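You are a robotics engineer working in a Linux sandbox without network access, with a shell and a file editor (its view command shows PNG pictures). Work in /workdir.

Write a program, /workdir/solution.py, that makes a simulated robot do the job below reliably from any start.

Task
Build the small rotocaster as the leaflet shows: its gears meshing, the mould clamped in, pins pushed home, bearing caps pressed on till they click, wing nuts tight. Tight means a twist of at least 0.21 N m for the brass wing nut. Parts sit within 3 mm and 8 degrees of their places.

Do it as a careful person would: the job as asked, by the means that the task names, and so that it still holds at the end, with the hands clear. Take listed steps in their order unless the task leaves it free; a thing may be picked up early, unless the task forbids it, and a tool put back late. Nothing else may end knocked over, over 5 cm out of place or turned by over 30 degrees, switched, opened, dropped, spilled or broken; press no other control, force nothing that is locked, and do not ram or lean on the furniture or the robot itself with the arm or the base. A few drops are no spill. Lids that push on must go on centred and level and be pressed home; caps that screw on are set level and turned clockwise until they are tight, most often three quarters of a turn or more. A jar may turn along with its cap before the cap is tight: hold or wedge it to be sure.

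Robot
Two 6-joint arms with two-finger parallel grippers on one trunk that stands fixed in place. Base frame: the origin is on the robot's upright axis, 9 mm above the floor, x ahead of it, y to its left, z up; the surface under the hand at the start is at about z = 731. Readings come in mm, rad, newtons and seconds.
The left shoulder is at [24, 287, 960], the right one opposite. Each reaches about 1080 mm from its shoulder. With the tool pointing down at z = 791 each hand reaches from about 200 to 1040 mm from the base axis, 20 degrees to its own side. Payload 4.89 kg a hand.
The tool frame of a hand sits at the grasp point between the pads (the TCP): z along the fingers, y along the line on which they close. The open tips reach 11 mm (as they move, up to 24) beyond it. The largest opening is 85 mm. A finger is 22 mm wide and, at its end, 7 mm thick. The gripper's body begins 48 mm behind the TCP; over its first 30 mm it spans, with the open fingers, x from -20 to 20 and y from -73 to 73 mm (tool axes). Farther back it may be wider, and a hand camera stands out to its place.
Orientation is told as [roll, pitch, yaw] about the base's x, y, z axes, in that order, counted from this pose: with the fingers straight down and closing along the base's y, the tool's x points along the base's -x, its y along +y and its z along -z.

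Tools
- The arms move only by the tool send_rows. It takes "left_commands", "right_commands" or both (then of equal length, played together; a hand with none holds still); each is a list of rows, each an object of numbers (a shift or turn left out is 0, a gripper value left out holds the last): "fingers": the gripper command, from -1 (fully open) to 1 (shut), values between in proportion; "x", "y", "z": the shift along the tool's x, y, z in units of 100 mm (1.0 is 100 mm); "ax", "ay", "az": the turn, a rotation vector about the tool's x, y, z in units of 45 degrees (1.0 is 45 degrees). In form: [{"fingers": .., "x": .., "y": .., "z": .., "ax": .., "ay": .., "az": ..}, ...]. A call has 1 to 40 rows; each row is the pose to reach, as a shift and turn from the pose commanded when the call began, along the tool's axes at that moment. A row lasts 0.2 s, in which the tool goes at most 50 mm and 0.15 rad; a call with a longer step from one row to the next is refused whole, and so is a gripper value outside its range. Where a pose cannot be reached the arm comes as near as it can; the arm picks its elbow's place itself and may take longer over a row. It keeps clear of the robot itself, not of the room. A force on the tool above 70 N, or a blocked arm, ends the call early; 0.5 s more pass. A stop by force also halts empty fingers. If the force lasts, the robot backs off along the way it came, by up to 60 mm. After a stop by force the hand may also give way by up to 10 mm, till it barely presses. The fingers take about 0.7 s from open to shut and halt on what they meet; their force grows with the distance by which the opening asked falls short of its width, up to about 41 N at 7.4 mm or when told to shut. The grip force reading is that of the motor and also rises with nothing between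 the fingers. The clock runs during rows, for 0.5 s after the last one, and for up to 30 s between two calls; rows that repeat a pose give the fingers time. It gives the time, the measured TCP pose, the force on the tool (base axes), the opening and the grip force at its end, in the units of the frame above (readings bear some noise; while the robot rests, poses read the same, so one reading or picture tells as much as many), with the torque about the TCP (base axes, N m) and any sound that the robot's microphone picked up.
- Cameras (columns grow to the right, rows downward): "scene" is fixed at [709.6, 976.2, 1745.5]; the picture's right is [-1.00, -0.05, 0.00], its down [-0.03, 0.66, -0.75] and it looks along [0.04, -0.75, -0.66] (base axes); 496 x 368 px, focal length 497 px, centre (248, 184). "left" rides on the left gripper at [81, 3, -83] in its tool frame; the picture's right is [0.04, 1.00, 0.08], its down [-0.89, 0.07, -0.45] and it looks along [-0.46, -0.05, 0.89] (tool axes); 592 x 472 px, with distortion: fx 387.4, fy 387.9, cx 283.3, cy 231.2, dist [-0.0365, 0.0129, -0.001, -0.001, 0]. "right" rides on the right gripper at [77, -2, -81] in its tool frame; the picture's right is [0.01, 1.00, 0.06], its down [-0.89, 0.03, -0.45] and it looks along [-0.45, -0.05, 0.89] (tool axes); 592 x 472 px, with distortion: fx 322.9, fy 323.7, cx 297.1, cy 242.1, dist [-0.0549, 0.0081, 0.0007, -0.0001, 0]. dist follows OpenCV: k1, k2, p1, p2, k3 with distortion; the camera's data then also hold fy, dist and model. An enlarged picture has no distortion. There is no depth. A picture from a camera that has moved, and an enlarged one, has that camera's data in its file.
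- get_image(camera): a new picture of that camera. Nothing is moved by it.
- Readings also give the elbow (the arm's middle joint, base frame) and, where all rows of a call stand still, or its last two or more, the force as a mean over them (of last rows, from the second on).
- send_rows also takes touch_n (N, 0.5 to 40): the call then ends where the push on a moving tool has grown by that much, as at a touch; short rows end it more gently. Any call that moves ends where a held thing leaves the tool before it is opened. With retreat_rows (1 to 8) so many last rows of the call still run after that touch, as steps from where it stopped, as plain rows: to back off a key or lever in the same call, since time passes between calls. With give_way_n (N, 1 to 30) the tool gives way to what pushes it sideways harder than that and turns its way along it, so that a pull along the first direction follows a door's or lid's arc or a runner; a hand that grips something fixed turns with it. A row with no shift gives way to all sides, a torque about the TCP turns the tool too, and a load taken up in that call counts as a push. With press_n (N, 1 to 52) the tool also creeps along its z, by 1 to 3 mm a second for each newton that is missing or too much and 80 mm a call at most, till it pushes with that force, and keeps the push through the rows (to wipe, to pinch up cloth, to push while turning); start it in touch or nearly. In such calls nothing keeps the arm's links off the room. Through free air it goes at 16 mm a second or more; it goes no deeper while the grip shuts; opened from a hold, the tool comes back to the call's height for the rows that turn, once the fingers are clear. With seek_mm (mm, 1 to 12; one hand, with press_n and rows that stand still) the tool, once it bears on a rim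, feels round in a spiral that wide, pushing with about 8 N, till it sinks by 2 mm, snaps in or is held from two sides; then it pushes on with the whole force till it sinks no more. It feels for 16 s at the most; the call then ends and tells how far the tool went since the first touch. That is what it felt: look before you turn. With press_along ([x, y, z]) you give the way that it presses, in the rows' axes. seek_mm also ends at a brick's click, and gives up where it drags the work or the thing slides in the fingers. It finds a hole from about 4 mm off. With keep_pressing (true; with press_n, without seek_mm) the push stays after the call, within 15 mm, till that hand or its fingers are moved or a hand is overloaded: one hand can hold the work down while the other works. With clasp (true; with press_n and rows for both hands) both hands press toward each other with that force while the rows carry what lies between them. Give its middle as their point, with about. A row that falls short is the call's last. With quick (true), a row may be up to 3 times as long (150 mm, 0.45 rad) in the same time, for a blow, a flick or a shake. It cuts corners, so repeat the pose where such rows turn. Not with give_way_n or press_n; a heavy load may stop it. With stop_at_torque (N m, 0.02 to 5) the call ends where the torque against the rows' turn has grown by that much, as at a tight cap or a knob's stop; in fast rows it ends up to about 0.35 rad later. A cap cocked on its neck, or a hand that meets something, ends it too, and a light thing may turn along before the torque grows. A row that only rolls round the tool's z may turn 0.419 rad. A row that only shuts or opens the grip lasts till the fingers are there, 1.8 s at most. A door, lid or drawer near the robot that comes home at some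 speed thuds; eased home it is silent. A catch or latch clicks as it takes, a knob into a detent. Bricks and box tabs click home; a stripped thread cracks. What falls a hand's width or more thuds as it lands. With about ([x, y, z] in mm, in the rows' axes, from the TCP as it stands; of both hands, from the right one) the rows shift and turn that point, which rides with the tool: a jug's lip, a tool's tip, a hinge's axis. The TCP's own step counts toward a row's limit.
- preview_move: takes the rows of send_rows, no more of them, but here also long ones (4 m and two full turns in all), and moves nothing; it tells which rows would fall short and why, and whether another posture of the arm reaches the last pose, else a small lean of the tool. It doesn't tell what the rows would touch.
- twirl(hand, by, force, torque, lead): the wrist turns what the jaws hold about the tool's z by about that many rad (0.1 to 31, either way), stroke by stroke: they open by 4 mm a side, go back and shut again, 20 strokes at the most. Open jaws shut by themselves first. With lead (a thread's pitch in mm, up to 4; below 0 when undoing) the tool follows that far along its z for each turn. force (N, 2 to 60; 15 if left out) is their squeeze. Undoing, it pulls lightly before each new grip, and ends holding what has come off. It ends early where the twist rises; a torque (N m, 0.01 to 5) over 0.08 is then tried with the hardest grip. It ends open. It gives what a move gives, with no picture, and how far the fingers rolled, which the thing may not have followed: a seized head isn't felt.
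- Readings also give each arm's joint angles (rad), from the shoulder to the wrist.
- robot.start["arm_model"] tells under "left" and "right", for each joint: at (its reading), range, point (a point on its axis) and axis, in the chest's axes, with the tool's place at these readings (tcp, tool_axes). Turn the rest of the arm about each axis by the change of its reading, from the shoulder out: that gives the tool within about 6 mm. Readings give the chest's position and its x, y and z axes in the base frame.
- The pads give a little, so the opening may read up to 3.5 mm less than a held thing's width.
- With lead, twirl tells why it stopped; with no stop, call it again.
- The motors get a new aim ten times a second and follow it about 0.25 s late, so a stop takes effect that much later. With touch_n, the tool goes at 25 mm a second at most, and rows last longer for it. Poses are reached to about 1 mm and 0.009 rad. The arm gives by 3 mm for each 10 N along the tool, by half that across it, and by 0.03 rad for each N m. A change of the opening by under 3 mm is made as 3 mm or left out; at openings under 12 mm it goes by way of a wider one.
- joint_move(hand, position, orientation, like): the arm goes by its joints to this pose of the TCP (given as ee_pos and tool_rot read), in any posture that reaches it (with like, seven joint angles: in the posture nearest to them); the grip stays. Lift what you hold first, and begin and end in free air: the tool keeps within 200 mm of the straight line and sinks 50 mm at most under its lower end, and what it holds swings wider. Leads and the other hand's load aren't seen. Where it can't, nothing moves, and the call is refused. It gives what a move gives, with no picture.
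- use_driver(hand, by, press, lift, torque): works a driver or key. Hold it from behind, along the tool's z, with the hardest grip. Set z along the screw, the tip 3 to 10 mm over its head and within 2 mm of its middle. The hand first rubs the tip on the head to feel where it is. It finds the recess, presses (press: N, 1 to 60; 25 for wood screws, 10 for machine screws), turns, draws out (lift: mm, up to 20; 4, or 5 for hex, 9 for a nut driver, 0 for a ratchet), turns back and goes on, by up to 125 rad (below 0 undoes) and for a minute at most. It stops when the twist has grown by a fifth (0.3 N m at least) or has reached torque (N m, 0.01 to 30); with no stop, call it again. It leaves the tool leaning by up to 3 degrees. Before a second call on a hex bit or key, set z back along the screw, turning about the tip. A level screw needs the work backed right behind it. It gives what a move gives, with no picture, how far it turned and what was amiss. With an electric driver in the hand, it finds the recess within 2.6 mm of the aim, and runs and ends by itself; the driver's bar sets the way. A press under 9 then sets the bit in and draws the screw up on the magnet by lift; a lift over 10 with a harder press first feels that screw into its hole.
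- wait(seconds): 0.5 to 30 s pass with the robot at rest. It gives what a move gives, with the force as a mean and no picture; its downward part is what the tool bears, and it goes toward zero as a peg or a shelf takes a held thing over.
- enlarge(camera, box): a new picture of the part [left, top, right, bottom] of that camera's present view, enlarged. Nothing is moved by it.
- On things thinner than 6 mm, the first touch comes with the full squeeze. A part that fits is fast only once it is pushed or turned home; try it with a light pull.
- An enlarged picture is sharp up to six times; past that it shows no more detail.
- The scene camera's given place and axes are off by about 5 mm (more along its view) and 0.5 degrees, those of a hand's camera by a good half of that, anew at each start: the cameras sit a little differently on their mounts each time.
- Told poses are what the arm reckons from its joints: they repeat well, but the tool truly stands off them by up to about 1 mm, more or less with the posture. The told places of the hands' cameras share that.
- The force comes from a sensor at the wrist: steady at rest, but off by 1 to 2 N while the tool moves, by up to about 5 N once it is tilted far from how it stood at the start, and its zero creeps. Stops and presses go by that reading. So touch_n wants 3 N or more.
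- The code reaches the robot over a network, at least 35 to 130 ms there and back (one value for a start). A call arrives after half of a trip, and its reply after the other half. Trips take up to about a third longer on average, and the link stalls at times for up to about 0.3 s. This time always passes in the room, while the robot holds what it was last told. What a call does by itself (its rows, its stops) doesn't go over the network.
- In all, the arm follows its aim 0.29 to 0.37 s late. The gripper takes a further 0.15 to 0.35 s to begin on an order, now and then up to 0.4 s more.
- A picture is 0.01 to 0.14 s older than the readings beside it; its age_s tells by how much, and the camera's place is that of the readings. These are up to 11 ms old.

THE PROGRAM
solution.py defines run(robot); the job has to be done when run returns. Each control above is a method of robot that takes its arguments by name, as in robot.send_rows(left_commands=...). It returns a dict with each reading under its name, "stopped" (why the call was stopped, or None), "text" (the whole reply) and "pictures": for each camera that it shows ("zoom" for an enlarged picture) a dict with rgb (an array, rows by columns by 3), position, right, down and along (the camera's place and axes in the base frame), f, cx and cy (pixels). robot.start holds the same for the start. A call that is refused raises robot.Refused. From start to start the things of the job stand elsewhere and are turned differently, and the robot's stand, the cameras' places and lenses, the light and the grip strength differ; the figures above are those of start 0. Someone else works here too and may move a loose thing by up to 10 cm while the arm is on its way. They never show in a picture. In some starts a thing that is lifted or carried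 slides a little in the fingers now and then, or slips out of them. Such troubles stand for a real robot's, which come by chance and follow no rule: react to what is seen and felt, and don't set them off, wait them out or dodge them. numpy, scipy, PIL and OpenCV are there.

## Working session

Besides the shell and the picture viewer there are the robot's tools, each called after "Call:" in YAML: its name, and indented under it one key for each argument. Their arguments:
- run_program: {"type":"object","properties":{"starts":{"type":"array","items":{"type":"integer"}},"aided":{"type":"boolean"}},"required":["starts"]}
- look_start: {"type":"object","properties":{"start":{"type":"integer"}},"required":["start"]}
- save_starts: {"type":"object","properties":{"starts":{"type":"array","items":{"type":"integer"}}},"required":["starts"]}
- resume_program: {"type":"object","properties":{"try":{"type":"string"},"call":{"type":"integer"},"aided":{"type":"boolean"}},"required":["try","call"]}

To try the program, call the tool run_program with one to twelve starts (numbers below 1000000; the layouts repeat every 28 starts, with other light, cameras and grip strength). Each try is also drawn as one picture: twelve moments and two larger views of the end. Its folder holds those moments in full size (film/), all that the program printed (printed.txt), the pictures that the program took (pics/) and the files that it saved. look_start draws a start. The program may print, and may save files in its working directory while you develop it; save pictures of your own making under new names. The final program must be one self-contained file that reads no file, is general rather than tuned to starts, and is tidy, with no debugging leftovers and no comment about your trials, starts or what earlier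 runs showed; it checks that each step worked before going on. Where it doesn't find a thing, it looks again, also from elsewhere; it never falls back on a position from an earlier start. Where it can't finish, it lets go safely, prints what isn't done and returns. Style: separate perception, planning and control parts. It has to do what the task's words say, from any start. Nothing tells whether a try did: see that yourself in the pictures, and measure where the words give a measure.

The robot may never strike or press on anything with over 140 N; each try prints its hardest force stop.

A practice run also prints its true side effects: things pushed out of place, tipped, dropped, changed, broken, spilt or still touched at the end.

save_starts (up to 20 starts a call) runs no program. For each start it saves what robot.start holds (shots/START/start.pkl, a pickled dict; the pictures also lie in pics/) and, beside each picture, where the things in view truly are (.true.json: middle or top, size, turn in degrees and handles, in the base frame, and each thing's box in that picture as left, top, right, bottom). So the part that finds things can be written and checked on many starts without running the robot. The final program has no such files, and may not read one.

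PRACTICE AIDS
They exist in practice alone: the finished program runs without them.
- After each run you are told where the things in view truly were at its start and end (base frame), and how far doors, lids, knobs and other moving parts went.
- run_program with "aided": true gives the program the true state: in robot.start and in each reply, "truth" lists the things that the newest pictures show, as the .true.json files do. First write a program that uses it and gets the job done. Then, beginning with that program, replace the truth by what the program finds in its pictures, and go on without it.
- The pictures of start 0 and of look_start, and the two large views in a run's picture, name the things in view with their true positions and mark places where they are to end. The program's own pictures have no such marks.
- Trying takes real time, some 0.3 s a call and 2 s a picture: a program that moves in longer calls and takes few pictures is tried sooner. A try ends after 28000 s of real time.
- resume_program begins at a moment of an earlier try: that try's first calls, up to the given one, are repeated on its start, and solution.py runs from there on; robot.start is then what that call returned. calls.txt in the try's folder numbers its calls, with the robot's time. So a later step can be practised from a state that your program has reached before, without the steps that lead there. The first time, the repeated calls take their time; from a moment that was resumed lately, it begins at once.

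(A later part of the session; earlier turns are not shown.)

```bash
cd /workdir && cat src/60_control.py src/65_looking.py
```

```text
# ======================================================================================================================
# Control: the arms
# ======================================================================================================================

MOST_ROWS = 40


def steps_between(start, goal, shift=ROW_SHIFT, angle=ROW_TURN):
    """Poses, one to a row, on the straight way from the start to the goal."""
    way = difference(goal, start)
    count = int(max(norm(way[:3]) / shift, norm(way[3:]) / angle)) + 1
    return [between(start, goal, (k + 1) / count) for k in range(count)]


class Arm:
    """One arm with its gripper and its camera. The aim is its commanded pose, the tool its measured one."""

    def __init__(self, rig, hand):
        self.rig, self.hand = rig, hand
        self.model = ArmModel(hand, rig.robot.start)
        self.held, self.hold, self.dropped = None, None, None
        self.read(rig.robot.start)
        self.aim = self.tool
        self.camera = Camera()
        self.lens = View(rig.robot.start["pictures"][hand], self.camera, None)
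        self.mount = inverse(self.tool) @ self.lens.told

    def read(self, reply):
        self.tool = tool_down(reply[f"{self.hand}_ee_pos"], *reply[f"{self.hand}_tool_rot"])
        self.width = reply[f"{self.hand}_width"]
        self.force = np.array(reply.get(f"{self.hand}_mean force", reply[f"{self.hand}_wrist_force"]))
        self.torque = np.array(reply[f"{self.hand}_wrist_torque"])
        self.carry_along()

    def carry_along(self):
        if self.held:
            self.held.pose = self.tool @ self.hold

    def take(self, part):
        """Notes that the part, as it now stands, rides with the tool."""
        self.held, self.hold = part, inverse(self.tool) @ part.pose

    @property
    def roll(self):
        return self.model.roll(self.tool)

    @property
    def other(self):
        return next(arm for arm in self.rig.arms if arm is not self)

    @property
    def eye(self):
        return (self.tool @ self.mount)[:3, 3]

    def body(self, tool=None, width=None):
        tool, width = self.tool if tool is None else tool, self.width if width is None else width
        return Boxes.join([gripper_boxes(round(width)).moved(tool), self.model.links(tool)])

    def rows(self, poses, opening=None):
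        rows = []
        for frame in poses:
            step = inverse(self.aim) @ frame
            values = np.r_[step[:3, 3] / 100, turn_vector(step[:3, :3]) / (45 * DEG)]
            rows.append(dict(zip(("x", "y", "z", "ax", "ay", "az"), values.tolist())))
            if opening is not None:
                rows[-1]["fingers"] = float(np.clip(1 - 2 * opening / WIDEST, -1, 1))
        return rows

    def follow(self, poses, opening=None, rest=0, **options):
        """Goes through the poses, one to a row, and rests for some rows. Tells why it was stopped, if it was."""
        return self.rig.follow({self: poses + poses[-1:] * rest}, opening, **options)

    def move(self, goal, speed=ROW_SHIFT, **options):
        """Takes the aim straight to the goal, at so many mm a row."""
        return self.follow(steps_between(self.aim, goal, speed, min(ROW_TURN, speed / 150)), **options)

    def steer(self, goal, speed=15, rest=2, **options):
        """Takes the measured tool, which must be at rest, straight to the goal."""
        self.aim = self.tool
        return self.move(goal, speed, rest=rest, **options)

    def settle(self, goal, point, way, tolerance=0.3):
        """Steers to the goal, and comes anew till a point in the tool's frame is true across the way.

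        The arm leaves out very small changes and lands a little differently each time.
        """
        self.steer(goal)
        for count in range(8):
            off = difference(goal, self.tool, point)[:3]
            if norm(cross(off, way)) < tolerance * (1 + count / 8):
                break
            aim = shifted(self.aim, 0.6 * off)
            self.follow([shifted(aim, 2 - 3 * way)] * 2 + [aim], rest=1)

    def advance(self, home, way, beyond, **options):
        """Goes slowly along a way, without any change across it, to a little beyond a pose."""
        return self.shift(way * (way @ difference(home, self.tool)[:3] + beyond), 2, **options)

    def push(self, way, force, until=None):
        """Pushes ever harder, up to a force or till a sound is heard, and eases off. Tells whether it was heard."""
        free, heard = self.force, bool(until) and until in self.rig.heard
        for _ in range(30):
            load = free - self.force
            if heard or load @ way > force:
                break
            self.shift(way * np.clip(0.4 * (force - load @ way), 1.5, 5) + 0.1 * cross(way, cross(way, load)), 3, rest=1)
            heard = bool(until) and until in self.rig.heard
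        trace("pushed", free - self.force, heard)
        for _ in range(8):
            if (load := (free - self.force) @ way) > 6:
                self.shift(-0.27 * load * way, 5, rest=1)
        return heard

    def spin(self, angle, speed, **options):
        """Rolls the tool about its own axis, by so many rad a row."""
        angles = np.linspace(0, angle, int(np.ceil(abs(angle) / speed)) + 1)[1:]
        return self.follow([self.aim @ pose(rotation=turn(step * Z)) for step in angles], **options)

    def shift(self, way, speed=15, **options):
        return self.move(shifted(self.aim, way), speed, **options)

    def rest(self, rows=2):
        return self.follow([self.aim] * rows)

    def set_fingers(self, opening):
        return self.follow([self.aim] * 2, opening)

    def look(self, points=None, margin=12.0):
        """A view of all that the camera sees, or one enlarged about the given points."""
        low, high = np.zeros(2), self.lens.size
        if points is not None:
            local = apply(inverse(self.tool @ self.mount @ self.camera.frame), points)
            scale = self.lens.focal / np.maximum(local[:, 2:], 20)
            low, high = (np.clip(pick((local[:, :2] + way * margin) * scale, 0) + self.lens.middle, 0, self.lens.size)
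                         for pick, way in ((np.min, -1), (np.max, 1)))
            half = self.lens.size * max(*((high - low) / self.lens.size), 1 / 6) / 2
            middle = np.clip((low + high) / 2, half, self.lens.size - half)
            low, high = middle - half, middle + half
        reply = self.rig.robot.enlarge(camera=self.hand, box=[round(float(v)) for v in (*low, *high)])
        picture = reply["pictures"]["zoom"]
        self.tool = camera_frame(picture) @ inverse(self.mount)
        self.carry_along()
        return View(picture, self.camera, Boxes.join([arm.body() for arm in self.rig.arms]))


class Rig:
    """The robot with its two arms."""

    def __init__(self, robot):
        self.robot = robot
        self.arms = [Arm(self, hand) for hand in HANDS]
        self.heard = ""

    def call(self, control, **arguments):
        try:
            reply = getattr(self.robot, control)(**arguments)
        except self.robot.Refused as refusal:
            raise Setback(f"the robot refused a move: {refusal}") from refusal
        for arm in self.arms:
            arm.read(reply)
        self.heard = reply["text"].partition("heard:")[2]
        trace("reply", reply["stopped"], self.heard)
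        for arm in self.arms:
            if arm.held and (arm.width < 2 or f"({arm.hand} hand): the held thing left" in reply["text"]):
                arm.held, arm.dropped, arm.aim = None, arm.held, arm.tool
                raise Setback(f"the {arm.dropped.name} has slipped out of the fingers")
        return reply["stopped"]

    def follow(self, ways, opening=None, **options):
        """Plays the arms' lists of poses together."""
        length = max(map(len, ways.values()))
        for first in range(0, length, MOST_ROWS):
            pieces = {arm: (way + way[-1:] * (length - len(way)))[first:first + MOST_ROWS] for arm, way in ways.items()}
            stopped = self.call("send_rows", **options,
                                **{f"{arm.hand}_commands": arm.rows(piece, opening) for arm, piece in pieces.items()})
            for arm, piece in pieces.items():
                arm.aim = arm.tool if stopped else piece[-1]
            if stopped:
                return stopped
        return None
# ======================================================================================================================
# Control: going places and looking
# ======================================================================================================================

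# Poses of the left tool, mirrored for the right one, from which the table is looked over: place and told angles.
SURVEY = [
    (735, 140, 1090, 0, 10, 0), (835, 150, 1055, 0, -3, 0), (840, 400, 1055, 0, -3, 0), (840, 650, 1055, 0, -3, 0),
    (735, 650, 1090, 0, 10, 0), (735, 390, 1090, 0, 10, 0), (640, 330, 980, 0, -45, 0), (740, 330, 990, 0, 0, 95),
    (760, 330, 990, 0, 0, 160), (740, 400, 990, -15, 0, -90), (760, 260, 1000, 25, 15, 0),
]


def survey(rig):
    """Looks the table over with both hands' cameras."""
    views = []
    for stop in SURVEY:
        ways = {}
        for arm in rig.arms:
            x, y, z, *angles = np.multiply(stop, (1, arm.model.side, 1, arm.model.side * DEG, DEG, arm.model.side * DEG))
            goal = tool_down((x, y, z), *angles)
            ways[arm] = glide(arm.model, arm.aim, goal) + [goal] * 3
        if rig.follow(ways):
            raise Setback("an arm was stopped while the table was looked over")
        views += [arm.look() for arm in rig.arms]
    return views


class Scout:
    """Takes the arms from place to place, and keeps what is known of the parts up to date."""

    def __init__(self, arms, world):
        self.arms, self.world = arms, world

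    def try_travel(self, arm, goal, opening=None, rest=2):
        """Takes the arm to the goal if there is a clear way, and tells whether there was."""
        route = Surroundings(self.world, arm).route(goal, opening)
        if route and (stopped := arm.follow(route, opening, rest)):
            raise Setback(f"the {arm.hand} arm was stopped on its way: {stopped}")
        return bool(route)

    def park(self, arm):
        return self.try_travel(arm, parking_pose(arm, self.world.floor), rest=0)

    def travel(self, arm, goal, opening=None):
        if not self.try_travel(arm, goal, opening) and not (self.park(arm.other) and self.try_travel(arm, goal, opening)):
            raise Setback(f"there is no clear way for the {arm.hand} arm")

    def face(self, arm, parts, focus, **options):
        """Takes the arm's camera to where it sees the parts about a point, and tells whether it got there."""
        poses = viewing_poses(self.world, arm, parts, focus, **options)
        return any(self.try_travel(arm, tool) for tool in itertools.islice(poses, 6))

    def search_at(self, place):
        """Looks for the missing parts round a place on the table, from two sides and then from a third."""
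        arm = min(self.arms, key=lambda arm: norm(arm.model.root - place))
        self.park(arm.other)
        views, area = [], (place[:2] - 260, place[:2] + 260)
        while len(views) < 3 and self.world.missing() and self.face(
                arm, [], place, distance=330, apart_from=arm.eye if views else None):
            views.append(arm.look())
            if len(views) > 1:
                self.world.recognise(views, area, fallen=True)

    def find_missing(self):
        """Looks for the missing parts where they were last, and then all over the table."""
        world = self.world
        for place in [*world.last_places, *world.table.spread_places()]:
            if world.missing():
                self.search_at(np.r_[place[:2], world.floor])
        world.last_places.clear()
        if world.missing():
            raise Setback(f"not found: {', '.join(world.missing())}")
```

```bash
cd /workdir && cat src/70_skills.py src/80_job.py dev/lib.py dev/sol.sh dev/ed.py dev/vs.py dev/plan1.py dev/det1.py
```

```text
# ======================================================================================================================
# Control: taking parts, setting them down and fitting them in
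# ======================================================================================================================

HOVER = 6.0
CAP_FORCE = 55.0
NUT_TWIST = 0.33
NUT_OPENING = 40.0


class Handler(Scout):
    """Moves parts about on the table."""

    def grip(self, transfer):
        """Closes the fingers on the part, once a look from close by has shown that it is still there."""
        arm, part, grasp = transfer.arm, transfer.part, transfer.grasp
        self.travel(arm, backed_off(transfer.pick.tool, APPROACH), transfer.pick.opening)
        self.world.confirm(part, [arm.look(part.corners, 20)])
        moved = difference(part.pose, transfer.pick.frame, grasp.points)
        if norm(moved[:3]) > 3 or norm(moved[3:]) > 0.1:
            raise Setback(f"the {part.name} has shifted")
        tool = grasp.tools(part.pose, skewed=True)
        if not (arm.steer(backed_off(tool, 35), rest=0) or arm.move(tool, touch_n=8)):
            arm.set_fingers(0)
            trace("grip", part.name, arm.hand, arm.width - grasp.widths, transfer.cost)
            if -3 < arm.width - grasp.widths < 2:
                part.pose = arm.tool @ inverse(grasp.frames)
                return arm.take(part)
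        self.release(arm, max(transfer.pick.opening, arm.width + 6))
        self.world.forget(part)
        raise Setback(f"the fingers didn't close properly on the {part.name}")

    def carry(self, transfer, lead):
        """Takes the part to where its way into its new place begins."""
        self.grip(transfer)
        if stopped := transfer.arm.shift(LIFT * Z, 10):
            raise Setback(f"the {transfer.part.name} couldn't be lifted: {stopped}")
        self.travel(transfer.arm, shifted(transfer.put.tool, lead))

    def release(self, arm, opening):
        arm.held = None
        arm.set_fingers(opening)
        arm.move(within_reach(arm.model, backed_off(arm.aim, APPROACH)), rest=2)
        arm.aim = arm.tool

    def set_down(self, arm, station):
        """Lowers the held part, which may have slid in the fingers, till it touches the table, and lets go."""
        part = arm.held
        arm.steer(shifted(station.tool, 16 * Z), rest=0, touch_n=5) or arm.shift(-18 * Z, 2, touch_n=4)
        self.release(arm, station.opening)
        part.pose = station.frame
        self.world.confirm(part, [arm.look(part.corners, 20)])

    def move_aside(self, transfer):
        self.carry(transfer, LIFT * Z)
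        self.set_down(transfer.arm, transfer.put)

    def put_away(self, arm):
        """Sets what the arm holds down on a free spot."""
        if not (station := resting_station(self.world, arm)):
            raise Setback(f"there is no place to set the {arm.held.name} down")
        self.travel(arm, shifted(station.tool, LIFT * Z))
        self.set_down(arm, station)

    def slide(self, transfer):
        """Draws a part over the table to its new place."""
        arm, part = transfer.arm, transfer.part
        self.grip(transfer)
        stopped = arm.move(transfer.put.tool, 8, touch_n=15)
        self.release(arm, transfer.put.opening)
        self.world.confirm(part, [arm.look()])
        if stopped:
            raise Setback(f"the {part.name} met something on its way")


class Fitter(Handler):
    """Builds parts onto the machine. While one hand brings a part, the other's camera watches from the side."""

    def watch(self, arm, part, seat):
        host = self.world.host(seat)
        if not self.face(arm.other, [part, host], seat.mouth(host), apart_from=arm.eye):
            raise Setback(f"the {seat.name}'s seat can't be watched")

    def measure(self, arm, part, seat):
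        """Finds the part and the machine in both hands' views, and tells whether both were seen well."""
        points = np.r_[part.corners, part.at(seat.frame(self.world.host(seat))).corners]
        return self.world.measure(part, arm.tool, arm.look(points), arm.other.look(points))

    def line_up(self, arm, seat):
        """Brings the held part right before its seat, and gives the tool's pose with the part home."""
        part, host = arm.held, self.world.host(seat)
        for count in range(4):
            if not self.measure(arm, part, seat):
                raise Setback(f"the {part.name} and its seat weren't seen well")
            arm.take(part)
            home, way = part.nearest_pose(seat.poses(part, host)) @ inverse(arm.hold), seat.direction(host)
            goal = shifted(home, -way * (seat.depth * host.scale + HOVER))
            if not has_room(self.world, arm, home):
                raise Setback(f"the {part.name} has slid too far in the fingers")
            nose = apply(inverse(home) @ seat.frame(host), np.multiply(seat.nose, host.scale))
            off = difference(arm.tool, goal, nose)
            trace("line up", off[:3], off[3:] / DEG)
            if count and norm(cross(off[:3], way)) < 0.45 and norm(off[3:]) < 0.008 + 0.3 / part.shape.radius:
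                break
            arm.settle(goal, nose, way)
        return home

    def brace(self, arm, seat):
        """Sets the arm's finger tips behind the machine."""
        tool, way = bracing_pose(self.world, arm, seat), seat.direction(self.world.host(seat))
        if tool is None:
            raise Setback("the machine can't be held from behind")
        self.travel(arm, shifted(tool, LIFT * way), BRACING_WIDTH)
        arm.steer(tool, 6)

    def lower_in(self, arm, seat):
        """Lowers the held part into its seat; where it catches on the rim, it is lined up anew."""
        host = self.world.host(seat)
        short = 3 + seat.depth * (seat.name == "wing nut")
        for _ in range(3):
            home, way = self.line_up(arm, seat), seat.direction(host)
            above = arm.tool
            arm.advance(home, way, 2.5, touch_n=6)
            trace("in", difference(arm.tool, home)[:3])
            if difference(home, arm.tool)[:3] @ way < short:
                return
            arm.steer(above, 5)
        raise Setback(f"the {seat.name} didn't go in")

    def push_in(self, arm, seat, force):
        """Pushes the held part home on the level, against the other hand."""
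        part, host = arm.held, self.world.host(seat)
        way = seat.direction(host)
        self.brace(arm.other, seat)
        arm.advance(part.nearest_pose(seat.poses(part, host)) @ inverse(arm.hold), way, 2, touch_n=6)
        arm.push(way, force)

    def screw_on(self, arm, seat):
        """Turns the nut that rests on its stud till it is tight, in strokes of half a turn."""
        nut, frame = arm.held, seat.frame(self.world.host(seat))
        self.park(arm.other)
        arm.shift(-2 * Z)
        angles = np.arange(0, ROLL_LIMIT - 0.1 - arm.roll, 0.13)
        arm.follow([nudged(arm.aim, np.r_[0, 0, 0, -angle * Z], frame[:3, 3]) for angle in angles])
        arm.held, centred = None, tool_down(np.r_[nut.centre[:2], frame[2, 3] + 2 + tip_reach(arm.width)])
        arm.set_fingers(NUT_OPENING)
        arm.steer(arm.model.tool(centred[:3, 3], -Z, arm.roll))
        stopped = False
        for _ in range(30):
            if arm.roll > ROLL_LIMIT - 1:
                arm.set_fingers(NUT_OPENING)
                arm.spin(-np.pi, 0.4)
                arm.set_fingers(0)
            if arm.width < 10:
                break
            if stopped and self.tighten(arm):
                nut.pose = pose(frame[:3, 3], arm.tool[:3, :3] @ FLIPS[1] @ turn(0.4 * Z))
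                return True
            stopped = arm.spin(ROLL_LIMIT - 0.1 - arm.roll, 0.3, stop_at_torque=0.08)
        return False

    def tighten(self, arm):
        """Turns on in small steps. The pads slip on the hub of a seated nut till they meet its wings."""
        twists = []
        for count in range(25):
            arm.spin(0.025, 0.025, rest=1)
            twists.append(arm.torque[2])
            if min(twists[-1:]) > NUT_TWIST or count > 3 and max(twists[-3:]) < 0.045:
                break
        trace("twists", np.array(twists))
        return twists[-1] > NUT_TWIST

    def fit_in(self, transfer, seat):
        """Takes the part to its seat, makes it fast there and checks how it sits."""
        arm, part, host = transfer.arm, transfer.part, self.world.host(seat)
        way, is_started, is_fast = seat.direction(host), seat.guides(part, host), True
        if is_started:
            self.grip(transfer)
        else:
            self.carry(transfer, -way * (seat.depth + 20))
            self.watch(arm, part, seat)
            self.line_up(arm, seat) if seat.backing else self.lower_in(arm, seat)
        if seat.backing:
            self.push_in(arm, seat, 45 if is_started else 12)
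        elif seat.name.endswith("cap"):
            is_fast = arm.push(way, CAP_FORCE, until="snap")
        elif seat.name == "wing nut":
            is_fast = self.screw_on(arm, seat)
        elif is_started:
            arm.push(way, 20)
        self.release(arm, NUT_OPENING if seat.name == "wing nut" else transfer.put.opening)
        if seat.backing:
            arm.other.shift(LIFT * way)
        if seat.backing or seat.name == "wing nut" or is_started:
            self.watch(arm, part, seat)
        if not self.measure(arm, part, seat):
            self.world.forget(part)
            raise Setback(f"the {part.name} wasn't seen in its seat")
        trace("seated", is_fast, seat.offset(part, host)[:3], seat.offset(part, host)[3:] / DEG)
        if not (is_fast and seat.holds(part, host)):
            raise Setback(f"the {part.name} isn't home")
        self.world.built.append(part)
# ======================================================================================================================
# The job
# ======================================================================================================================

class Job:
    """Works through the leaflet."""

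    def __init__(self, robot):
        self.rig = Rig(robot)
        self.arms = self.rig.arms
        self.world = self.fitter = self.site = None

    def look_over(self):
        self.world = World([arm.camera for arm in self.arms], survey(self.rig))
        self.fitter = Fitter(self.arms, self.world)

    def clear(self, room, kept_free):
        """Moves the loose parts out of the room, those with the easiest grip first."""
        while blockers := [part for part in self.world.loose() if part.boxes.gap(room, 2) < 0]:
            transfers = (transfer_aside(self.world, self.arms, part, kept_free) for part in blockers)
            if not (transfer := next(filter(None, transfers), None)):
                raise Setback(f"the {blockers[0].name} is in the way and can't be moved")
            self.fitter.move_aside(transfer)

    def place_base(self):
        world, base = self.world, self.world.base
        if self.site is None:
            self.site = choose_site(world, self.arms)
        swept, working = swept_room(base, self.site), working_room(base.at(self.site))
        self.clear(swept, Boxes.join([swept, working]))
        self.fitter.slide(transfer_along_table(world, self.arms, base, self.site))
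        self.clear(working, working)

    def build(self, seat):
        world = self.world
        for _ in range(4):
            transfers = [transfer_to_seat(world, self.arms, part, seat, 7) for part in world.loose(seat.name)]
            if any(transfers):
                return self.fitter.fit_in(min(filter(None, transfers), key=lambda transfer: transfer.cost), seat)
            transfers = [transfer_aside(world, self.arms, part, working_room(world.base), seat)
                         for part in world.loose(seat.name)]
            if not any(transfers):
                break
            self.fitter.move_aside(min(filter(None, transfers), key=lambda transfer: transfer.cost))
        raise Setback(f"there is no grip that takes the {seat.name} to its seat")

    def recover(self):
        """Frees the hands and finds what has gone missing."""
        for arm in self.arms:
            if arm.held:
                self.fitter.put_away(arm)
            if arm.dropped:
                trace("dropped", arm.dropped.name, arm.dropped.centre - Z * self.world.floor)
                self.world.forget(arm.dropped)
                arm.dropped = None
                self.fitter.release(arm, WIDEST)
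        self.fitter.find_missing()

    def persist(self, step, *arguments):
        """Does a step, and tries it anew after a setback."""
        for left in reversed(range(6)):
            try:
                self.recover()
                return step(*arguments)
            except Setback as setback:
                trace("setback", setback)
                if not left:
                    raise

    def work(self):
        if not self.world:
            self.look_over()
            trace("checkpoint", self)
        if self.site is None:
            self.persist(self.place_base)
            trace("checkpoint", self)
        for seat in SEATS[len(self.world.machine) - 1:]:
            self.persist(self.build, seat)
            trace("checkpoint", self)


def run(robot):
    Job(robot).work()
import glob,pickle,sys,time,os,json
sys.path.insert(0,'/workdir/dev')
for _f in sorted(glob.glob('/workdir/src/*.py')): exec(compile(open(_f).read(),_f,'exec'))
from mont import montage
from truth import truth
np.set_printoptions(suppress=True,linewidth=160,precision=2)
cv2.setNumThreads(1)
T0=time.time()
class Counted:
    """robot wrapper that counts calls"""
    n=0;t=0;pics=0;stop=99;live=False
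    def __init__(s,r): s.r=r;s.start=r.start;s.Refused=r.Refused;Counted.live=True
    def __getattr__(s,k):
        if k.startswith('_'): raise AttributeError(k)
        def f(**a):
            o=getattr(s.r,k)(**a);Counted.n+=1;Counted.t=o.get('t',Counted.t);return o
        return f
    def __reduce__(s): return (int,())
class Halt(BaseException): pass
def overlay(v,parts):
    im=v.rgb[...,::-1].copy()
    for p in parts:
        P,_=visible_edges(v,p,parts,min(-q.boxes.reach(-Z) for q in parts))
        for u in v.project(apply(p.pose,P)): cv2.circle(im,tuple((u*16).astype(int).tolist()),12,(255,0,255),-1,cv2.LINE_AA,4)
    return im
def trace(*a):
    a=list(a)
    if a[0]=='found' and (not Counted.live or Counted.n<=33): return
    if a[0]=='reply':
        if not (a[2] or a[1] and 'as was asked' not in a[1] and 'torque' not in a[1]): return
        a=[(a[1] or '')[:70],a[2].split('\n')[0]]
    if a[0]=='dump':
        if Counted.live: pickle.dump(a[1:],open(f'd{Counted.n:04d}.pkl','wb'))
        return
    if a[0]=='checkpoint':
        j=a[1];k=len(j.world.machine)-(j.site is None);pickle.dump((j,Counted.n),open(f'ck{k}.pkl','wb'));print(f'== ck{k} call {Counted.n} t {Counted.t:.0f} real {time.time()-T0:.0f}',flush=True)
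        if k>=Counted.stop: raise Halt
        return
    for i,x in enumerate(a):
        if isinstance(x,list) and x and isinstance(x[0],View):
            if Counted.live:
                n=f'v{Counted.n:04d}';cv2.imwrite(n+'.jpg',np.hstack([cv2.resize(overlay(v,a[i+1]),(640,510),interpolation=cv2.INTER_AREA) for v in x]));a[i:]=[n]
            else: a[i:]=[]
            break
    print(f'[{Counted.n}]',*[round(float(x),2) if isinstance(x,(float,np.floating)) else x for x in a],flush=True)
def dev_job(robot,resume=None):
    robot=Counted(robot)
    if not resume: return Job(robot)
    job,Counted.n=pickle.load(open(resume,'rb'));job.rig.robot=robot;return job
def dev_run(robot,resume=None,stop=99):
    Counted.stop=stop
    try: dev_job(robot,resume).work()
    except Halt: pass
#!/bin/bash
# usage: sol.sh [stop] [runs/NNN_startX/ckK.pkl]
R=None; [ -n "$2" ] && R="'/workdir/$2'"
cat > /workdir/solution.py <<E
import sys
sys.path.insert(0,'/workdir/dev')
import lib
def run(robot): lib.dev_run(robot,$R,${1:-99})
E
import glob
def sub(prefix,old,new,count=1):
    p=glob.glob(f'/workdir/src/{prefix}*.py')[0] if prefix[0].isdigit() else prefix;s=open(p).read()
    assert old in s,('missing',p,old[:60]); assert count!=1 or s.count(old)==1,('ambiguous',p,old[:60])
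    open(p,'w').write(s.replace(old,new))
def redef(prefix,head,new):
    """replace the def/class starting with head (incl. indentation) by new"""
    p=glob.glob(f'/workdir/src/{prefix}*.py')[0];L=open(p).read().split('\n')
    I=[i for i,l in enumerate(L) if l.startswith(head)];assert len(I)==1,(head,I);i=I[0];ind=len(head)-len(head.lstrip());j=i+1
    while j<len(L) and (not L[j].strip() or len(L[j])-len(L[j].lstrip())>ind): j+=1
    while not L[j-1].strip(): j-=1
    if not new:
        while not L[i-1].strip(): i-=1
    L[i:j]=new.strip('\n').split('\n') if new else [];open(p,'w').write('\n'.join(L))
# vs.py run scale name... : stacks pictures of a run into tmp/a.png
import sys,cv2,glob,numpy as np
d=glob.glob(f'/workdir/runs/{sys.argv[1]}*')[0];k=float(sys.argv[2])
I=[cv2.imread(f'{d}/v{int(n):04d}.jpg') for n in sys.argv[3:]]
T=[im[:,c:c+640] for im in I for c in range(0,im.shape[1],640)];cols=2 if len(T)<=4 else 4 if len(T)>6 or I[0].shape[1]>640 else 3
T+=[T[0]*0]*(-len(T)%cols)
cv2.imwrite('/workdir/tmp/a.png',cv2.resize(np.vstack([np.hstack(T[i:i+cols]) for i in range(0,len(T),cols)]),None,fx=k,fy=k,interpolation=cv2.INTER_AREA))
# offline dry run of the planner on the true layouts
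import lib
from sv import *
cv2.setNumThreads(1)
class R: pass
def world_of(s):
    w=World.__new__(World);w.parts=true_parts(s)
    if os.path.exists(f'../tmp/world{s}.pkl'): w=pickle.load(open(f'../tmp/world{s}.pkl','rb'))[0]
    else:
        S=glob.glob(f'/workdir/runs/008_start{s}/survey.pkl')
        if not S: return None
        O=pickle.load(open('../tmp/col.pkl','rb'))[s];w.parts=[Part(n,w.parts[0].scale,p) for n,_,p in O[1]];w.floor=np.median([-p.boxes.reach(-Z) for p in w.parts])
        for p in w.parts: p.pose=laid_down(p,turn(np.arctan2(p.pose[1,0],p.pose[0,0])*Z),np.r_[p.centre[:2],w.floor]).pose
        M={h:Camera(O[2][h]) for h in HANDS};V=[View(p,M[p['hand']],Boxes.join([gripper_boxes(85).moved(tool_of(p['read'],h)) for h in HANDS])) for p in pickle.load(open(S[0],'rb'))]
        for c in M.values(): learn_colours(c,V)
        w.table=TableMap(WORK_AREA,w.floor,V,w.parts);w.base=w.named('base')[0]
    w.machine=[w.base];w.base.pose=max(w.base.same_poses(w.base.pose),key=lambda f:f[1,0]);return w
def d(t): return f'{t.arm.hand[0]}{t.cost:.1f}/{np.arccos(-t.pick.tool[2,2]*.99999)/DEG:.0f}'+('s' if t.grasp.skews else '')
for s in map(int,sys.argv[1:]):
    w=world_of(s)
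    if not w: continue
    t0=time.time();r=R();r.start=pickle.load(open(f'../shots/{s}/start.pkl','rb'));arms=Rig(r).arms
    site=choose_site(w,arms);txt=f'{s} {w.base.pose[:2,3].round()} site {site[:2,3]} {np.arctan2(site[1,0],site[0,0])/DEG:.0f} '
    free=Boxes.join([swept_room(w.base,site),working_room(w.base.at(site))])
    def clear(room,free):
        global txt
        for p in sorted(w.loose(),key=lambda p:p.shape.radius):
            if p.boxes.gap(room)<0:
                t=transfer_aside(w,arms,p,free);txt+=f'[{p.name[:5]} {d(t) if t else "FAIL"}]'
                if t: p.pose=t.put.frame
    clear(swept_room(w.base,site),free)
    t=cheapest_transfer([(Place(w,a,w.base,w.base.pose,Z),Place(w,a,w.base,site,Z)) for a in arms],all_grasps('base',round(w.scale,4)));txt+=f' drag {d(t) if t else "FAIL"} '
    w.base.pose=site;free=working_room(w.base);clear(free,free)
    for seat in SEATS:
        for k in range(3):
            L=w.loose(seat.name)
            if not L: break
            T=[(t.cost,t,p) for p in L if (t:=transfer_to_seat(w,arms,p,seat,7))]
            if T:
                _,t,p=min(T,key=lambda e:e[0]);txt+=f' {seat.name[:2]}:{d(t)}' if t.cost>3.5 else ' '+t.arm.hand[0];p.pose=seat.frame(w.host(seat));w.machine.append(p);break
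            t=transfer_aside(w,arms,L[0],free,seat);txt+=f' <{seat.name} {d(t) if t else "FAIL"}>'
            if t: L[0].pose=t.put.frame
            else: p=L[0];p.pose=seat.frame(w.host(seat));w.machine.append(p);break
    print(txt,round(time.time()-t0),flush=True)
import lib
from sv import *
cv2.setNumThreads(1)
for s in (list(map(int,sys.argv[1:])) or STARTS):
    F={};lib.trace=lambda _,n,q,c:F.setdefault(n,[]).append((q,c))
    t0=time.time();V,M=survey(s);T=true_parts(s);w=World(list(M.values()),V)
    txt=''
    for n,L in F.items():
        A=[]
        for q,c in L:
            if all(norm(c-o)>40 for _,o in A): A.append((q,c))
        txt+=n[:5]+':'+' '.join(f'{q*100:.0f}' for q,_ in A[:KIT[n].count+1])+'|'
    e=[min([norm(p.centre-t.centre) for p in w.named(t.name)] or [999]) for t in T]
    print(s,txt,w.missing(),T[np.argmax(e)].name,round(max(e),1),round(w.scale,4),round(time.time()-t0),flush=True)
    pickle.dump((w,M),open(f'../tmp/world{s}.pkl','wb'))
```

```bash
cd /workdir && ls runs | tail -30 | tr '\n' ' '; echo; cut -c1-170 runs/022_start1/printed.txt | tail -90
```

```text
008_start5 008_start9 009_start23 010_start0 010_start11 010_start12 010_start14 010_start16 010_start2 010_start20 010_start22 010_start25 010_start27 010_start3 010_start6 011_start5 012_start5 013_start5 014_start5 015_start5 016_start5 017_start5 018_start5 019_start5 020_start5 021_start5 022_start1 022_start12 022_start13 022_start20 
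[351] measure 79 l98 b80 u87 r87 o93 v0351
[351] seated True [-0.17  0.   -0.38] [-0.06 -0.35 -0.29]
== ck10 call 351 t 582 real 478
[353] confirm inner frame 0.92 v0353
[356] grip inner frame left 0.12 1.92
[358] stopped in row 33 (left hand): the held thing left the tool; the comma 
[358] setback the inner frame has slipped out of the fingers
[358] dropped inner frame [735.92  22.01 185.44]
[372] found inner frame 0.13 [902.4  171.13 769.76]
[372] found inner frame 0.12 [891.2   12.33 769.76]
[372] found inner frame 0.06 [898.8  -59.73 769.76]
[374] found inner frame 0.08 [881.89 177.89 769.76]
[374] found inner frame 0.07 [901.82 165.6  769.76]
[379] found inner frame 0.15 [1144.42  -23.26  769.76]
[379] found inner frame 0.14 [1136.22  -32.42  769.76]
[381] found inner frame 0.14 [1138.6   -15.86  769.76]
[400] found inner frame 0.16 [1140.73 -104.31  769.76]
[400] found inner frame 0.14 [1123.75 -101.73  769.76]
[400] found inner frame 0.14 [1083.17  -51.03  769.76]
[437] setback not found: inner frame
[442] found inner frame 0.12 [896.01 172.42 769.76]
[442] found inner frame 0.11 [895.87 219.38 769.76]
[442] found inner frame 0.06 [893.06  -4.64 769.76]
[442] found inner frame 0.03 [893.6  -57.94 769.76]
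[444] found inner frame 0.09 [893.37 218.35 769.76]
[444] found inner frame 0.07 [892.27 178.13 769.76]
[444] found inner frame 0.06 [894.51 215.56 769.76]
[449] found inner frame 0.16 [1144.31  -23.46  769.76]
[449] found inner frame 0.14 [1136.13  -32.45  769.76]
[451] found inner frame 0.14 [1144.08  -22.9   769.76]
[470] found inner frame 0.15 [1113.22 -109.35  769.76]
[470] found inner frame 0.14 [1083.46  -50.65  769.76]
[507] setback not found: inner frame
[512] found inner frame 0.07 [898.31 167.6  769.76]
[512] found inner frame 0.05 [894.56 179.4  769.76]
[512] found inner frame 0.04 [892.49  -4.63 769.76]
[512] found inner frame 0.04 [897.76 -58.24 769.76]
[514] found inner frame 0.06 [898.75 165.24 769.76]
[514] found inner frame 0.04 [895.43 178.78 769.76]
[519] found inner frame 0.15 [1144.26  -23.06  769.76]
[519] found inner frame 0.14 [1129.7   -26.66  769.76]
[521] found inner frame 0.14 [1144.25  -22.77  769.76]
[540] found inner frame 0.15 [1082.96  -50.98  769.76]
[540] found inner frame 0.14 [1113.16 -109.46  769.76]
[577] setback not found: inner frame
[582] found inner frame 0.08 [902.43 171.29 769.76]
[582] found inner frame 0.06 [895.31 186.36 769.76]
[582] found inner frame 0.05 [892.77  -3.68 769.76]
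[582] found inner frame 0.03 [897.06 -58.38 769.76]
[584] found inner frame 0.06 [895.34 185.01 769.76]
[589] found inner frame 0.15 [1144.65  -23.11  769.76]
[589] found inner frame 0.14 [1136.35  -32.38  769.76]
[591] found inner frame 0.14 [1138.51  -15.75  769.76]
[610] found inner frame 0.15 [1123.81 -101.65  769.76]
[610] found inner frame 0.14 [1083.17  -59.55  769.76]
[647] setback not found: inner frame
[652] found inner frame 0.07 [895.9  186.61 769.76]
[652] found inner frame 0.07 [902.44 172.89 769.76]
[652] found inner frame 0.04 [893.07  -4.69 769.76]
[652] found inner frame 0.04 [897.16 -57.97 769.76]
[654] found inner frame 0.06 [894.49 179.93 769.76]
[659] found inner frame 0.16 [1145.13  -24.72  769.76]
[659] found inner frame 0.14 [1136.54  -32.45  769.76]
[661] found inner frame 0.15 [1144.76  -22.29  769.76]
[680] found inner frame 0.15 [1123.21 -101.72  769.76]
[680] found inner frame 0.14 [1083.45  -56.93  769.76]
[717] setback not found: inner frame
Traceback (most recent call last):
  File "solution.py", line 4, in run
    def run(robot): lib.dev_run(robot,None,99)
                    ~~~~~~~~~~~^^^^^^^^^^^^^^^
  File "/workdir/dev/lib.py", line 52, in dev_run
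    try: dev_job(robot,resume).work()
         ~~~~~~~~~~~~~~~~~~~~~~~~~~^^
  File "/workdir/src/80_job.py", line 78, in work
    self.persist(self.build, seat)
    ~~~~~~~~~~~~^^^^^^^^^^^^^^^^^^
  File "/workdir/src/80_job.py", line 63, in persist
    self.recover()
    ~~~~~~~~~~~~^^
  File "/workdir/src/80_job.py", line 57, in recover
    self.fitter.find_missing()
    ~~~~~~~~~~~~~~~~~~~~~~~~^^
  File "/workdir/src/65_looking.py", line 72, in find_missing
    raise Setback(f"not found: {', '.join(world.missing())}")
lib.Setback: not found: inner frame
```

```bash
cd /workdir && for d in runs/01[1-9]* runs/02*; do echo "$d: grips $(grep -c '\] grip' $d/printed.txt) | $(grep -E 'setback|dropped' $d/printed.txt | grep -v 'not found' | cut -c1-80 | tr '\n' ';' | cut -c1-600)"; done; ls runs/022_start1 | grep -v '^[vd]0' | tr '\n' ' '; ls runs/022_start1/film | tr '\n' ' '
```

```text
runs/011_start5: grips 5 | 
runs/012_start5: grips 0 | 
runs/013_start5: grips 0 | 
runs/014_start5: grips 0 | 
runs/015_start5: grips 1 | 
runs/016_start5: grips 6 | 
runs/017_start5: grips 22 | [375] setback the long cap isn't where it was;
runs/018_start5: grips 1 | 
runs/019_start5: grips 3 | [842] setback the left arm was stopped on its way: stopped in row 24 (left hand);
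runs/020_start5: grips 3 | 
runs/021_start5: grips 1 | 
runs/022_start1: grips 15 | [358] setback the inner frame has slipped out of the fingers;[358] dropped inner frame [735.92  22.01 185.44];
runs/022_start12: grips 27 | [126] setback the base isn't where it was;[495] setback the fingers didn't close properly on the clamp bar;[660] setback the wing nut has slid too far in the fingers;[661] setback there is no clear way for the right arm;[662] setback there is no clear way for the right arm;[663] setback there is no clear way for the right arm;[664] setback there is no clear way for the right arm;[665] setback there is no clear way for the right arm;
runs/022_start13: grips 6 | [85] setback the upright has slipped out of the fingers;[85] dropped upright [800.64  59.23 129.03];[120] setback the upright isn't where it was;[139] setback there is no grip that takes the upright to its seat;[139] setback there is no grip that takes the upright to its seat;[139] setback there is no grip that takes the upright to its seat;[139] setback there is no grip that takes the upright to its seat;[139] setback there is no grip that takes the upright to its seat;
runs/022_start20: grips 15 | [243] setback the pin isn't home;[245] setback the pin isn't where it was;[257] setback there is no clear way for the left arm;[270] setback there is no clear way for the left arm;[283] setback there is no clear way for the left arm;[296] setback there is no clear way for the left arm;
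calls.txt ck0.pkl ck1.pkl ck10.pkl ck2.pkl ck3.pkl ck4.pkl ck5.pkl ck6.pkl ck7.pkl ck8.pkl ck9.pkl film film.png pics printed.txt solution.py 00_0s.png 01_76s.png 02_113s.png 03_147s.png 04_212s.png 05_295s.png 06_414s.png 07_573s.png 08_800s.png 09_938s.png 10_1096s.png 11_1266s.png 
```

```bash
cd /workdir && cut -c1-150 runs/022_start12/printed.txt | head -190 | tail -120
```

```text
[250] measure 83 p86 b89 u84 v0250
[250] line up [ 0.24 -0.41  1.45] [ 1.35 -1.06  0.  ]
[253] measure 80 p78 b88 u81 v0253
[253] line up [-0.12  1.06 -1.32] [-1.9   0.69 -0.14]
[257] measure 85 p75 b87 u86 v0257
[257] line up [ 0.22 -0.51 -0.8 ] [-0.16 -0.07 -0.12]
[266] pushed [-0.2 12.1 -0.2] False
[273] measure 50 p67 b63 u72 v0273
[273] seated True [-0.48 -0.76 -1.29] [ 0.75  2.88 -1.67]
== ck5 call 273 t 512 real 391
[275] confirm rest 0.93 v0275
[278] grip rest right -0.24 0.08
[283] measure 93 r86 b98 u89 v0283
[283] line up [-2.16 -1.18 13.91] [-0.74  0.1   1.32]
[287] measure 94 r95 b98 u88 v0287
[287] line up [-0.43  1.31 -0.31] [ 0.63 -0.27 -0.77]
[291] measure 95 r96 b97 u87 v0291
[291] line up [0.33 0.07 0.17] [0.2  0.08 0.32]
[292] in [ 0.33 -0.39  0.24]
[296] measure 94 r95 b98 u88 v0296
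[296] seated True [ 0.49 -0.35  0.46] [ 0.12 -0.42  0.27]
== ck6 call 296 t 546 real 416
[298] confirm rest 0.89 v0298
[301] grip rest right -0.24 0.11
[307] measure 90 r89 b94 u87 r91 v0307
[307] line up [ 0.55 -0.25 14.26] [ 0.3  -0.04 -0.04]
[313] measure 93 r93 b93 u87 r91 v0313
[313] line up [ 0.27  0.11 -0.02] [-0.15 -0.26 -0.  ]
[314] in [-0.41 -0.12 -0.16]
[318] measure 92 r91 b95 u87 r94 v0318
[318] seated True [-1.53  0.05 -0.39] [-0.11  0.74 -0.06]
== ck7 call 318 t 588 real 443
[320] confirm outer frame 0.9 v0320
[323] grip outer frame left 0.03 0.19
[329] measure 93 o91 b93 u78 r95 r95 v0329
[329] line up [-0.53  1.33 12.09] [0.08 0.63 0.05]
[332] measure 92 o91 b90 u75 r96 r95 v0332
[332] line up [-0.08 -0.2  -0.17] [ 0.   -0.2   0.03]
[333] in [-0.3  -1.09 -0.24]
[337] measure 94 o93 b92 u73 u87 r95 r94 v0337
[337] seated True [-0.67 -0.14 -0.17] [-0.12  0.08  0.06]
== ck8 call 337 t 622 real 469
[339] confirm long cap 0.94 v0339
[342] grip long cap left -0.0 0.94
[347] measure 79 l92 b76 u82 r83 o90 v0347
[347] line up [ 1.19  0.69 12.95] [ 0.68 -0.27  0.06]
[350] measure 79 l94 b82 u79 o93 v0350
[350] line up [0.08 0.07 0.09] [-0.7   0.06 -0.48]
[351] in [0.37 0.41 1.1 ]
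[353]   snap
[353] pushed [  3.1  -1.5 -16.4] True
[359] measure 78 l95 b77 u81 o93 v0359
[359] seated True [ 0.04  0.   -0.32] [-0.1  -0.03 -0.28]
== ck9 call 359 t 655 real 496
[361] confirm long cap 0.9 v0361
[364] grip long cap right -0.0 0.99
[369] measure 75 l94 b92 u81 r73 o85 v0369
[369] line up [ 1.58  0.53 13.88] [ 1.09  0.01 -0.22]
[377] measure 83 l88 b89 u86 o86 v0377
[377] line up [-0.54 -0.49 -0.19] [-1.92  0.22  0.58]
[380] measure 82 l89 b90 u84 r72 o81 v0380
[380] line up [-0.18 -0.13  0.13] [ 1.48  0.01 -0.45]
[386] measure 82 l90 b86 u86 o84 v0386
[386] line up [-0.35 -0.22 -0.15] [-1.39  0.4   0.23]
[388] in [-0.15 -0.02  1.24]
[390]   snap
[390] pushed [  2.8   1.2 -16.2] True
[396] measure 84 l94 b88 u93 o86 v0396
[396] seated True [-0.24 -0.03 -0.19] [-0.19  0.34 -0.02]
== ck10 call 396 t 706 real 536
[398] confirm inner frame 0.85 v0398
[401] grip inner frame right -0.1 0.92
[407] measure 91 i92 b92 u92 r84 o92 l88 l97 v0407
[407] line up [ 0.99 -0.06 11.41] [-0.21 -0.24 -0.  ]
[410] measure 92 i93 b92 u94 r78 o91 l87 l97 v0410
[410] line up [-0.23 -0.04 -0.05] [-0.13  0.15  0.03]
[411] in [ 0.66  0.16 -0.07]
[415] measure 94 i95 b91 u88 o94 l87 l97 v0415
[415] seated True [ 0.26 -0.35 -0.04] [-0.03 -0.    0.12]
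== ck11 call 415 t 744 real 565
[417] confirm short cap 0.62 v0417
[420] grip short cap right 0.12 0.92
[426] measure 87 s77 r55 o87 i92 v0426
[426] line up [ 1.67 -0.99 14.55] [ 0.76 -1.09 -0.07]
[429] measure 88 s81 r46 o87 i94 v0429
[429] line up [ 0.37 -0.11 -0.14] [-0.65 -0.73 -0.22]
[430] in [0.31 0.02 2.2 ]
[432]   snap
[432] pushed [  3.    1.6 -15.4] True
[438] measure 87 s95 r46 o89 i96 v0438
[438] seated True [ 0.02 -0.28  0.3 ] [-0.95  0.17 -0.21]
== ck12 call 438 t 784 real 597
[440] confirm short cap 0.49 v0440
[443] grip short cap left 0.12 0.86
[449] measure 85 s88 o89 i93 v0449
[449] line up [-1.27 -0.69 13.29] [-0.83 -1.9  -0.24]
[452] measure 88 s89 o87 i93 v0452
[452] line up [ 0.51  0.1  -0.08] [-0.67  0.09 -0.43]
[456] measure 85 s90 o86 i95 v0456
[456] line up [-0.23 -0.14 -0.04] [0.03 0.66 0.  ]
[457] in [ 0.73 -0.13  2.34]
[458]   snap
[458] pushed [ 2.5 -1.6 -6.8] True
[463] measure 88 s94 o90 i94 v0463
[463] seated True [ 0.13 -0.36  0.41] [-1.3   0.3   0.57]
== ck13 call 463 t 825 real 632
[465] confirm mould 0.89 v0465
[468] grip mould right -0.29 0.65
[474] measure 86 m78 u86 o92 l88 i93 s94 s92 v0474
[474] line up [-1.31  0.96 13.48] [ 0.26  2.68 -0.78]
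[478] measure 93 m78 o90 l82 i94 s96 s91 v0478
[478] line up [ 2.27  0.   -0.38] [-0.22 -2.35  0.17]
[483] measure 93 m80 o90 l84 i95 s96 s91 v0483
[483] line up [0.02 0.02 0.45] [ 0.2  -0.16  0.07]
[484] in [ 0.14 -0.14 -0.2 ]
[488] measure 88 m84 o91 i93 s96 s86 v0488
[488] seated True [-0.13 -1.23 -0.62] [-1.31 -0.03  0.6 ]
== ck14 call 488 t 864 real 666
[490] confirm clamp bar 0.97 v0490
[493] grip clamp bar right -20.72 1.18
```

```bash
cd /workdir && ls runs/022_start1/pics | wc -l; ls runs/022_start1/pics | grep png | sed -n '125,160p' | tr '\n' ' '; sed -n '350,376p' runs/022_start1/calls.txt | cut -c1-200; cat dev/mont.py
```

```text
532
430_zoom.png 433_zoom.png 435_zoom.png 437_zoom.png 440_zoom.png 442_zoom.png 445_zoom.png 448_zoom.png 450_zoom.png 452_zoom.png 455_zoom.png 457_zoom.png 459_zoom.png 462_zoom.png 464_zoom.png 467_zoom.png 470_zoom.png 472_zoom.png 474_zoom.png 477_zoom.png 479_zoom.png 481_zoom.png 484_zoom.png 486_zoom.png 489_zoom.png 492_zoom.png 494_zoom.png 496_zoom.png 499_zoom.png 501_zoom.png 503_zoom.png 506_zoom.png 508_zoom.png 510_zoom.png 514_zoom.png 516_zoom.png 350 581.7 s enlarge
351 581.8 s enlarge
352 585.6 s send_rows
353 585.7 s enlarge
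354 586.8 s send_rows
355 588.9 s send_rows
356 590.8 s send_rows
357 592.3 s send_rows
358 599.5 s send_rows
359 601.6 s send_rows
360 603.0 s send_rows
361 606.1 s send_rows
362 607.6 s send_rows
363 607.7 s enlarge
364 610.2 s send_rows
365 610.3 s enlarge
366 614.5 s send_rows
367 614.5 s enlarge
368 618.6 s send_rows
369 622.2 s send_rows
370 622.2 s enlarge
371 625.0 s send_rows
372 625.1 s enlarge
373 630.4 s send_rows
374 630.4 s enlarge
375 631.9 s send_rows
376 634.3 s send_rows
import sys,cv2,numpy as np
def montage(ims,cols,out,labels=None,size=None):
    h,w=size or (max(i.shape[0] for i in ims),max(i.shape[1] for i in ims))
    rows=-(-len(ims)//cols);M=np.zeros((rows*h,cols*w,3),'uint8')
    for k,i in enumerate(ims):
        if size: 
            f=min(h/i.shape[0],w/i.shape[1]);i=cv2.resize(i,(int(i.shape[1]*f),int(i.shape[0]*f)),interpolation=cv2.INTER_AREA)
        i=np.ascontiguousarray(i)
        if labels: cv2.putText(i,labels[k],(3,14),0,0.45,(0,255,255),1)
        M[k//cols*h:k//cols*h+i.shape[0],k%cols*w:k%cols*w+i.shape[1]]=i
    cv2.imwrite(out,M)
if __name__=='__main__':
    out,cols,w=sys.argv[1],int(sys.argv[2]),int(sys.argv[3]);F=sys.argv[4:]
    montage([cv2.imread(f) for f in F],cols,out,[f.split('/')[-1][:-4] for f in F],(int(w*0.8),w) if w else None)
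```

View /workdir/runs/022_start1/film.png

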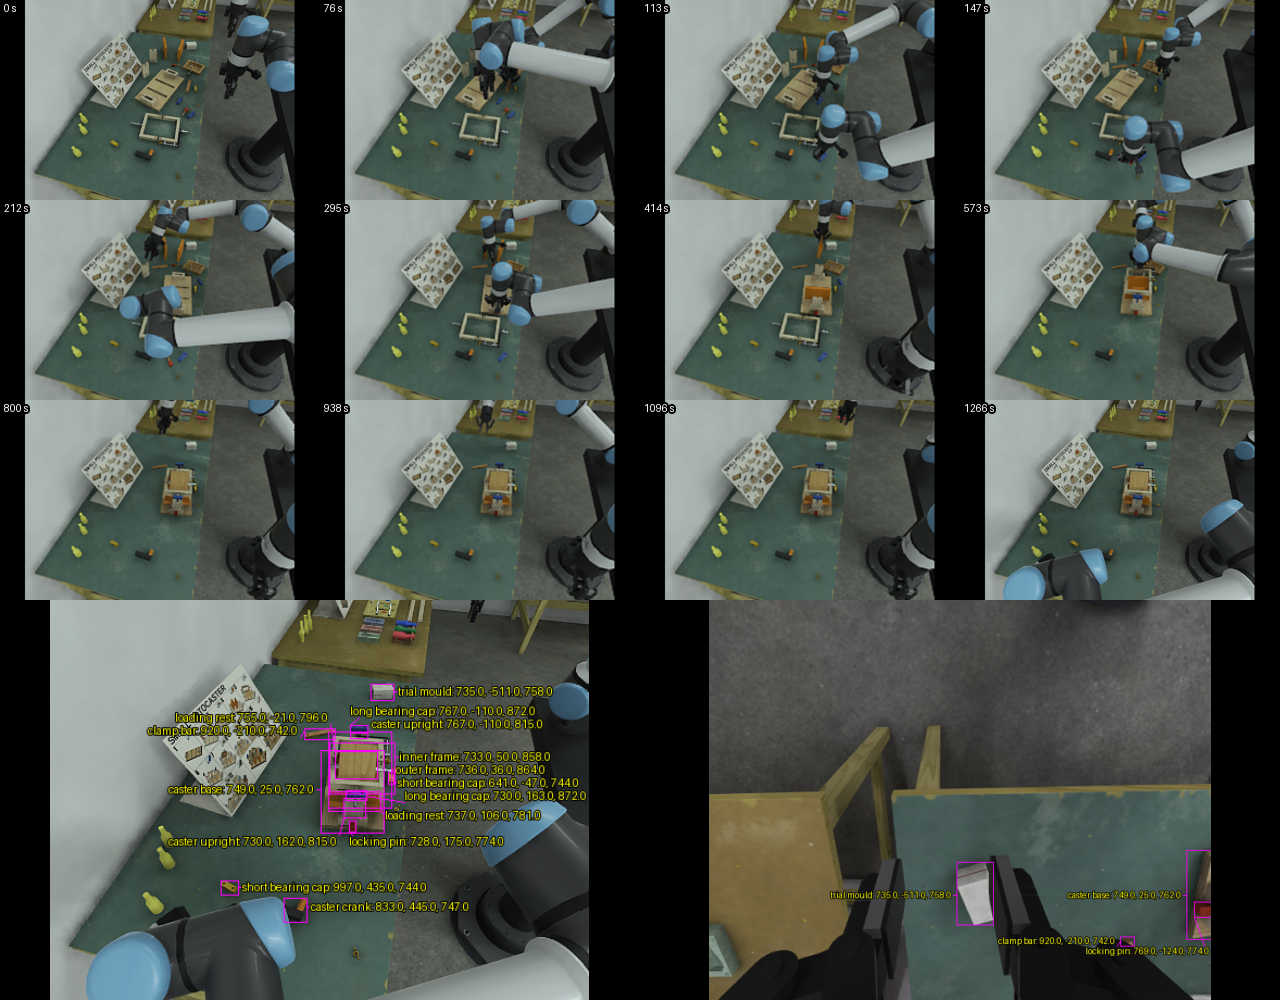

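```bash
cd /workdir && ls runs/022_start1/pics | grep png | awk -F_ '$1>355 && $1<400' | tr '\n' ' '; ls runs/022_start13/pics | grep png | awk -F_ '$1>80 && $1<125' | tr '\n' ' '; ls runs/022_start20/pics | grep png | awk -F_ '$1>215 && $1<260' | tr '\n' ' '; cut -c1-150 runs/022_start20/printed.txt | grep -n '' | sed -n '60,95p'
```

```text
364_zoom.png 365_zoom.png 368_zoom.png 376_zoom.png 377_zoom.png 380_zoom.png 381_zoom.png 390_zoom.png 391_zoom.png 393_zoom.png 083_zoom.png 085_zoom.png 094_zoom.png 096_zoom.png 108_zoom.png 111_zoom.png 113_zoom.png 117_zoom.png 119_zoom.png 122_zoom.png 219_zoom.png 220_zoom.png 224_zoom.png 225_zoom.png 232_zoom.png 233_zoom.png 235_zoom.png 243_zoom.png 244_zoom.png 248_zoom.png 249_zoom.png 254_zoom.png 255_zoom.png 60:[202] seated True [0.61 0.12 0.14] [-0.12 -0.08  0.26]
61:== ck3 call 202 t 347 real 291
62:[204] confirm pin 0.94 v0204
63:[207] grip pin left -0.04 1.17
64:[212] measure 78 p86 b91 u54 v0212
65:[212] line up [-2.74 11.34  0.34] [-0.44 -0.28 -0.39]
66:[217] measure 80 p86 b87 u75 v0217
67:[217] line up [ 1.16 -1.52 -1.45] [1.97 1.55 0.47]
68:[223] measure 83 p79 b90 u70 v0223
69:[223] line up [-0.58 -0.65  0.47] [-0.16 -0.35 -0.11]
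70:[230] measure 81 p79 b88 u68 v0230
71:[230] line up [ 0.06 -0.5   0.1 ] [ 0.25 -0.5  -0.14]
72:[236] pushed [  3.  -13.8  -2. ] False
73:[243] measure 70 p96 b88 u74 v0243
74:[243] seated True [ 41.49  -0.02 -12.05] [-2.6  -8.34 -2.22]
75:[243] setback the pin isn't home
76:[245] confirm pin 0.0 v0245
77:[245] setback the pin isn't where it was
78:[250] found pin 0.73 [719.81 424.31 745.72]
79:[252] confirm pin 0.94 v0252
80:[255] grip pin left -0.04 1.17
81:[257] setback there is no clear way for the left arm
82:[263] confirm pin 0.94 v0263
83:[265] confirm pin 0.94 v0265
84:[268] grip pin left -0.04 1.16
85:[270] setback there is no clear way for the left arm
86:[276] confirm pin 0.94 v0276
87:[278] confirm pin 0.94 v0278
88:[281] grip pin left -0.04 1.16
89:[283] setback there is no clear way for the left arm
90:[289] confirm pin 0.94 v0289
91:[291] confirm pin 0.94 v0291
92:[294] grip pin left -0.04 1.16
93:[296] setback there is no clear way for the left arm
94:Traceback (most recent call last):
95:  File "<frozen runpy>", line 203, in _run_module_as_main
```

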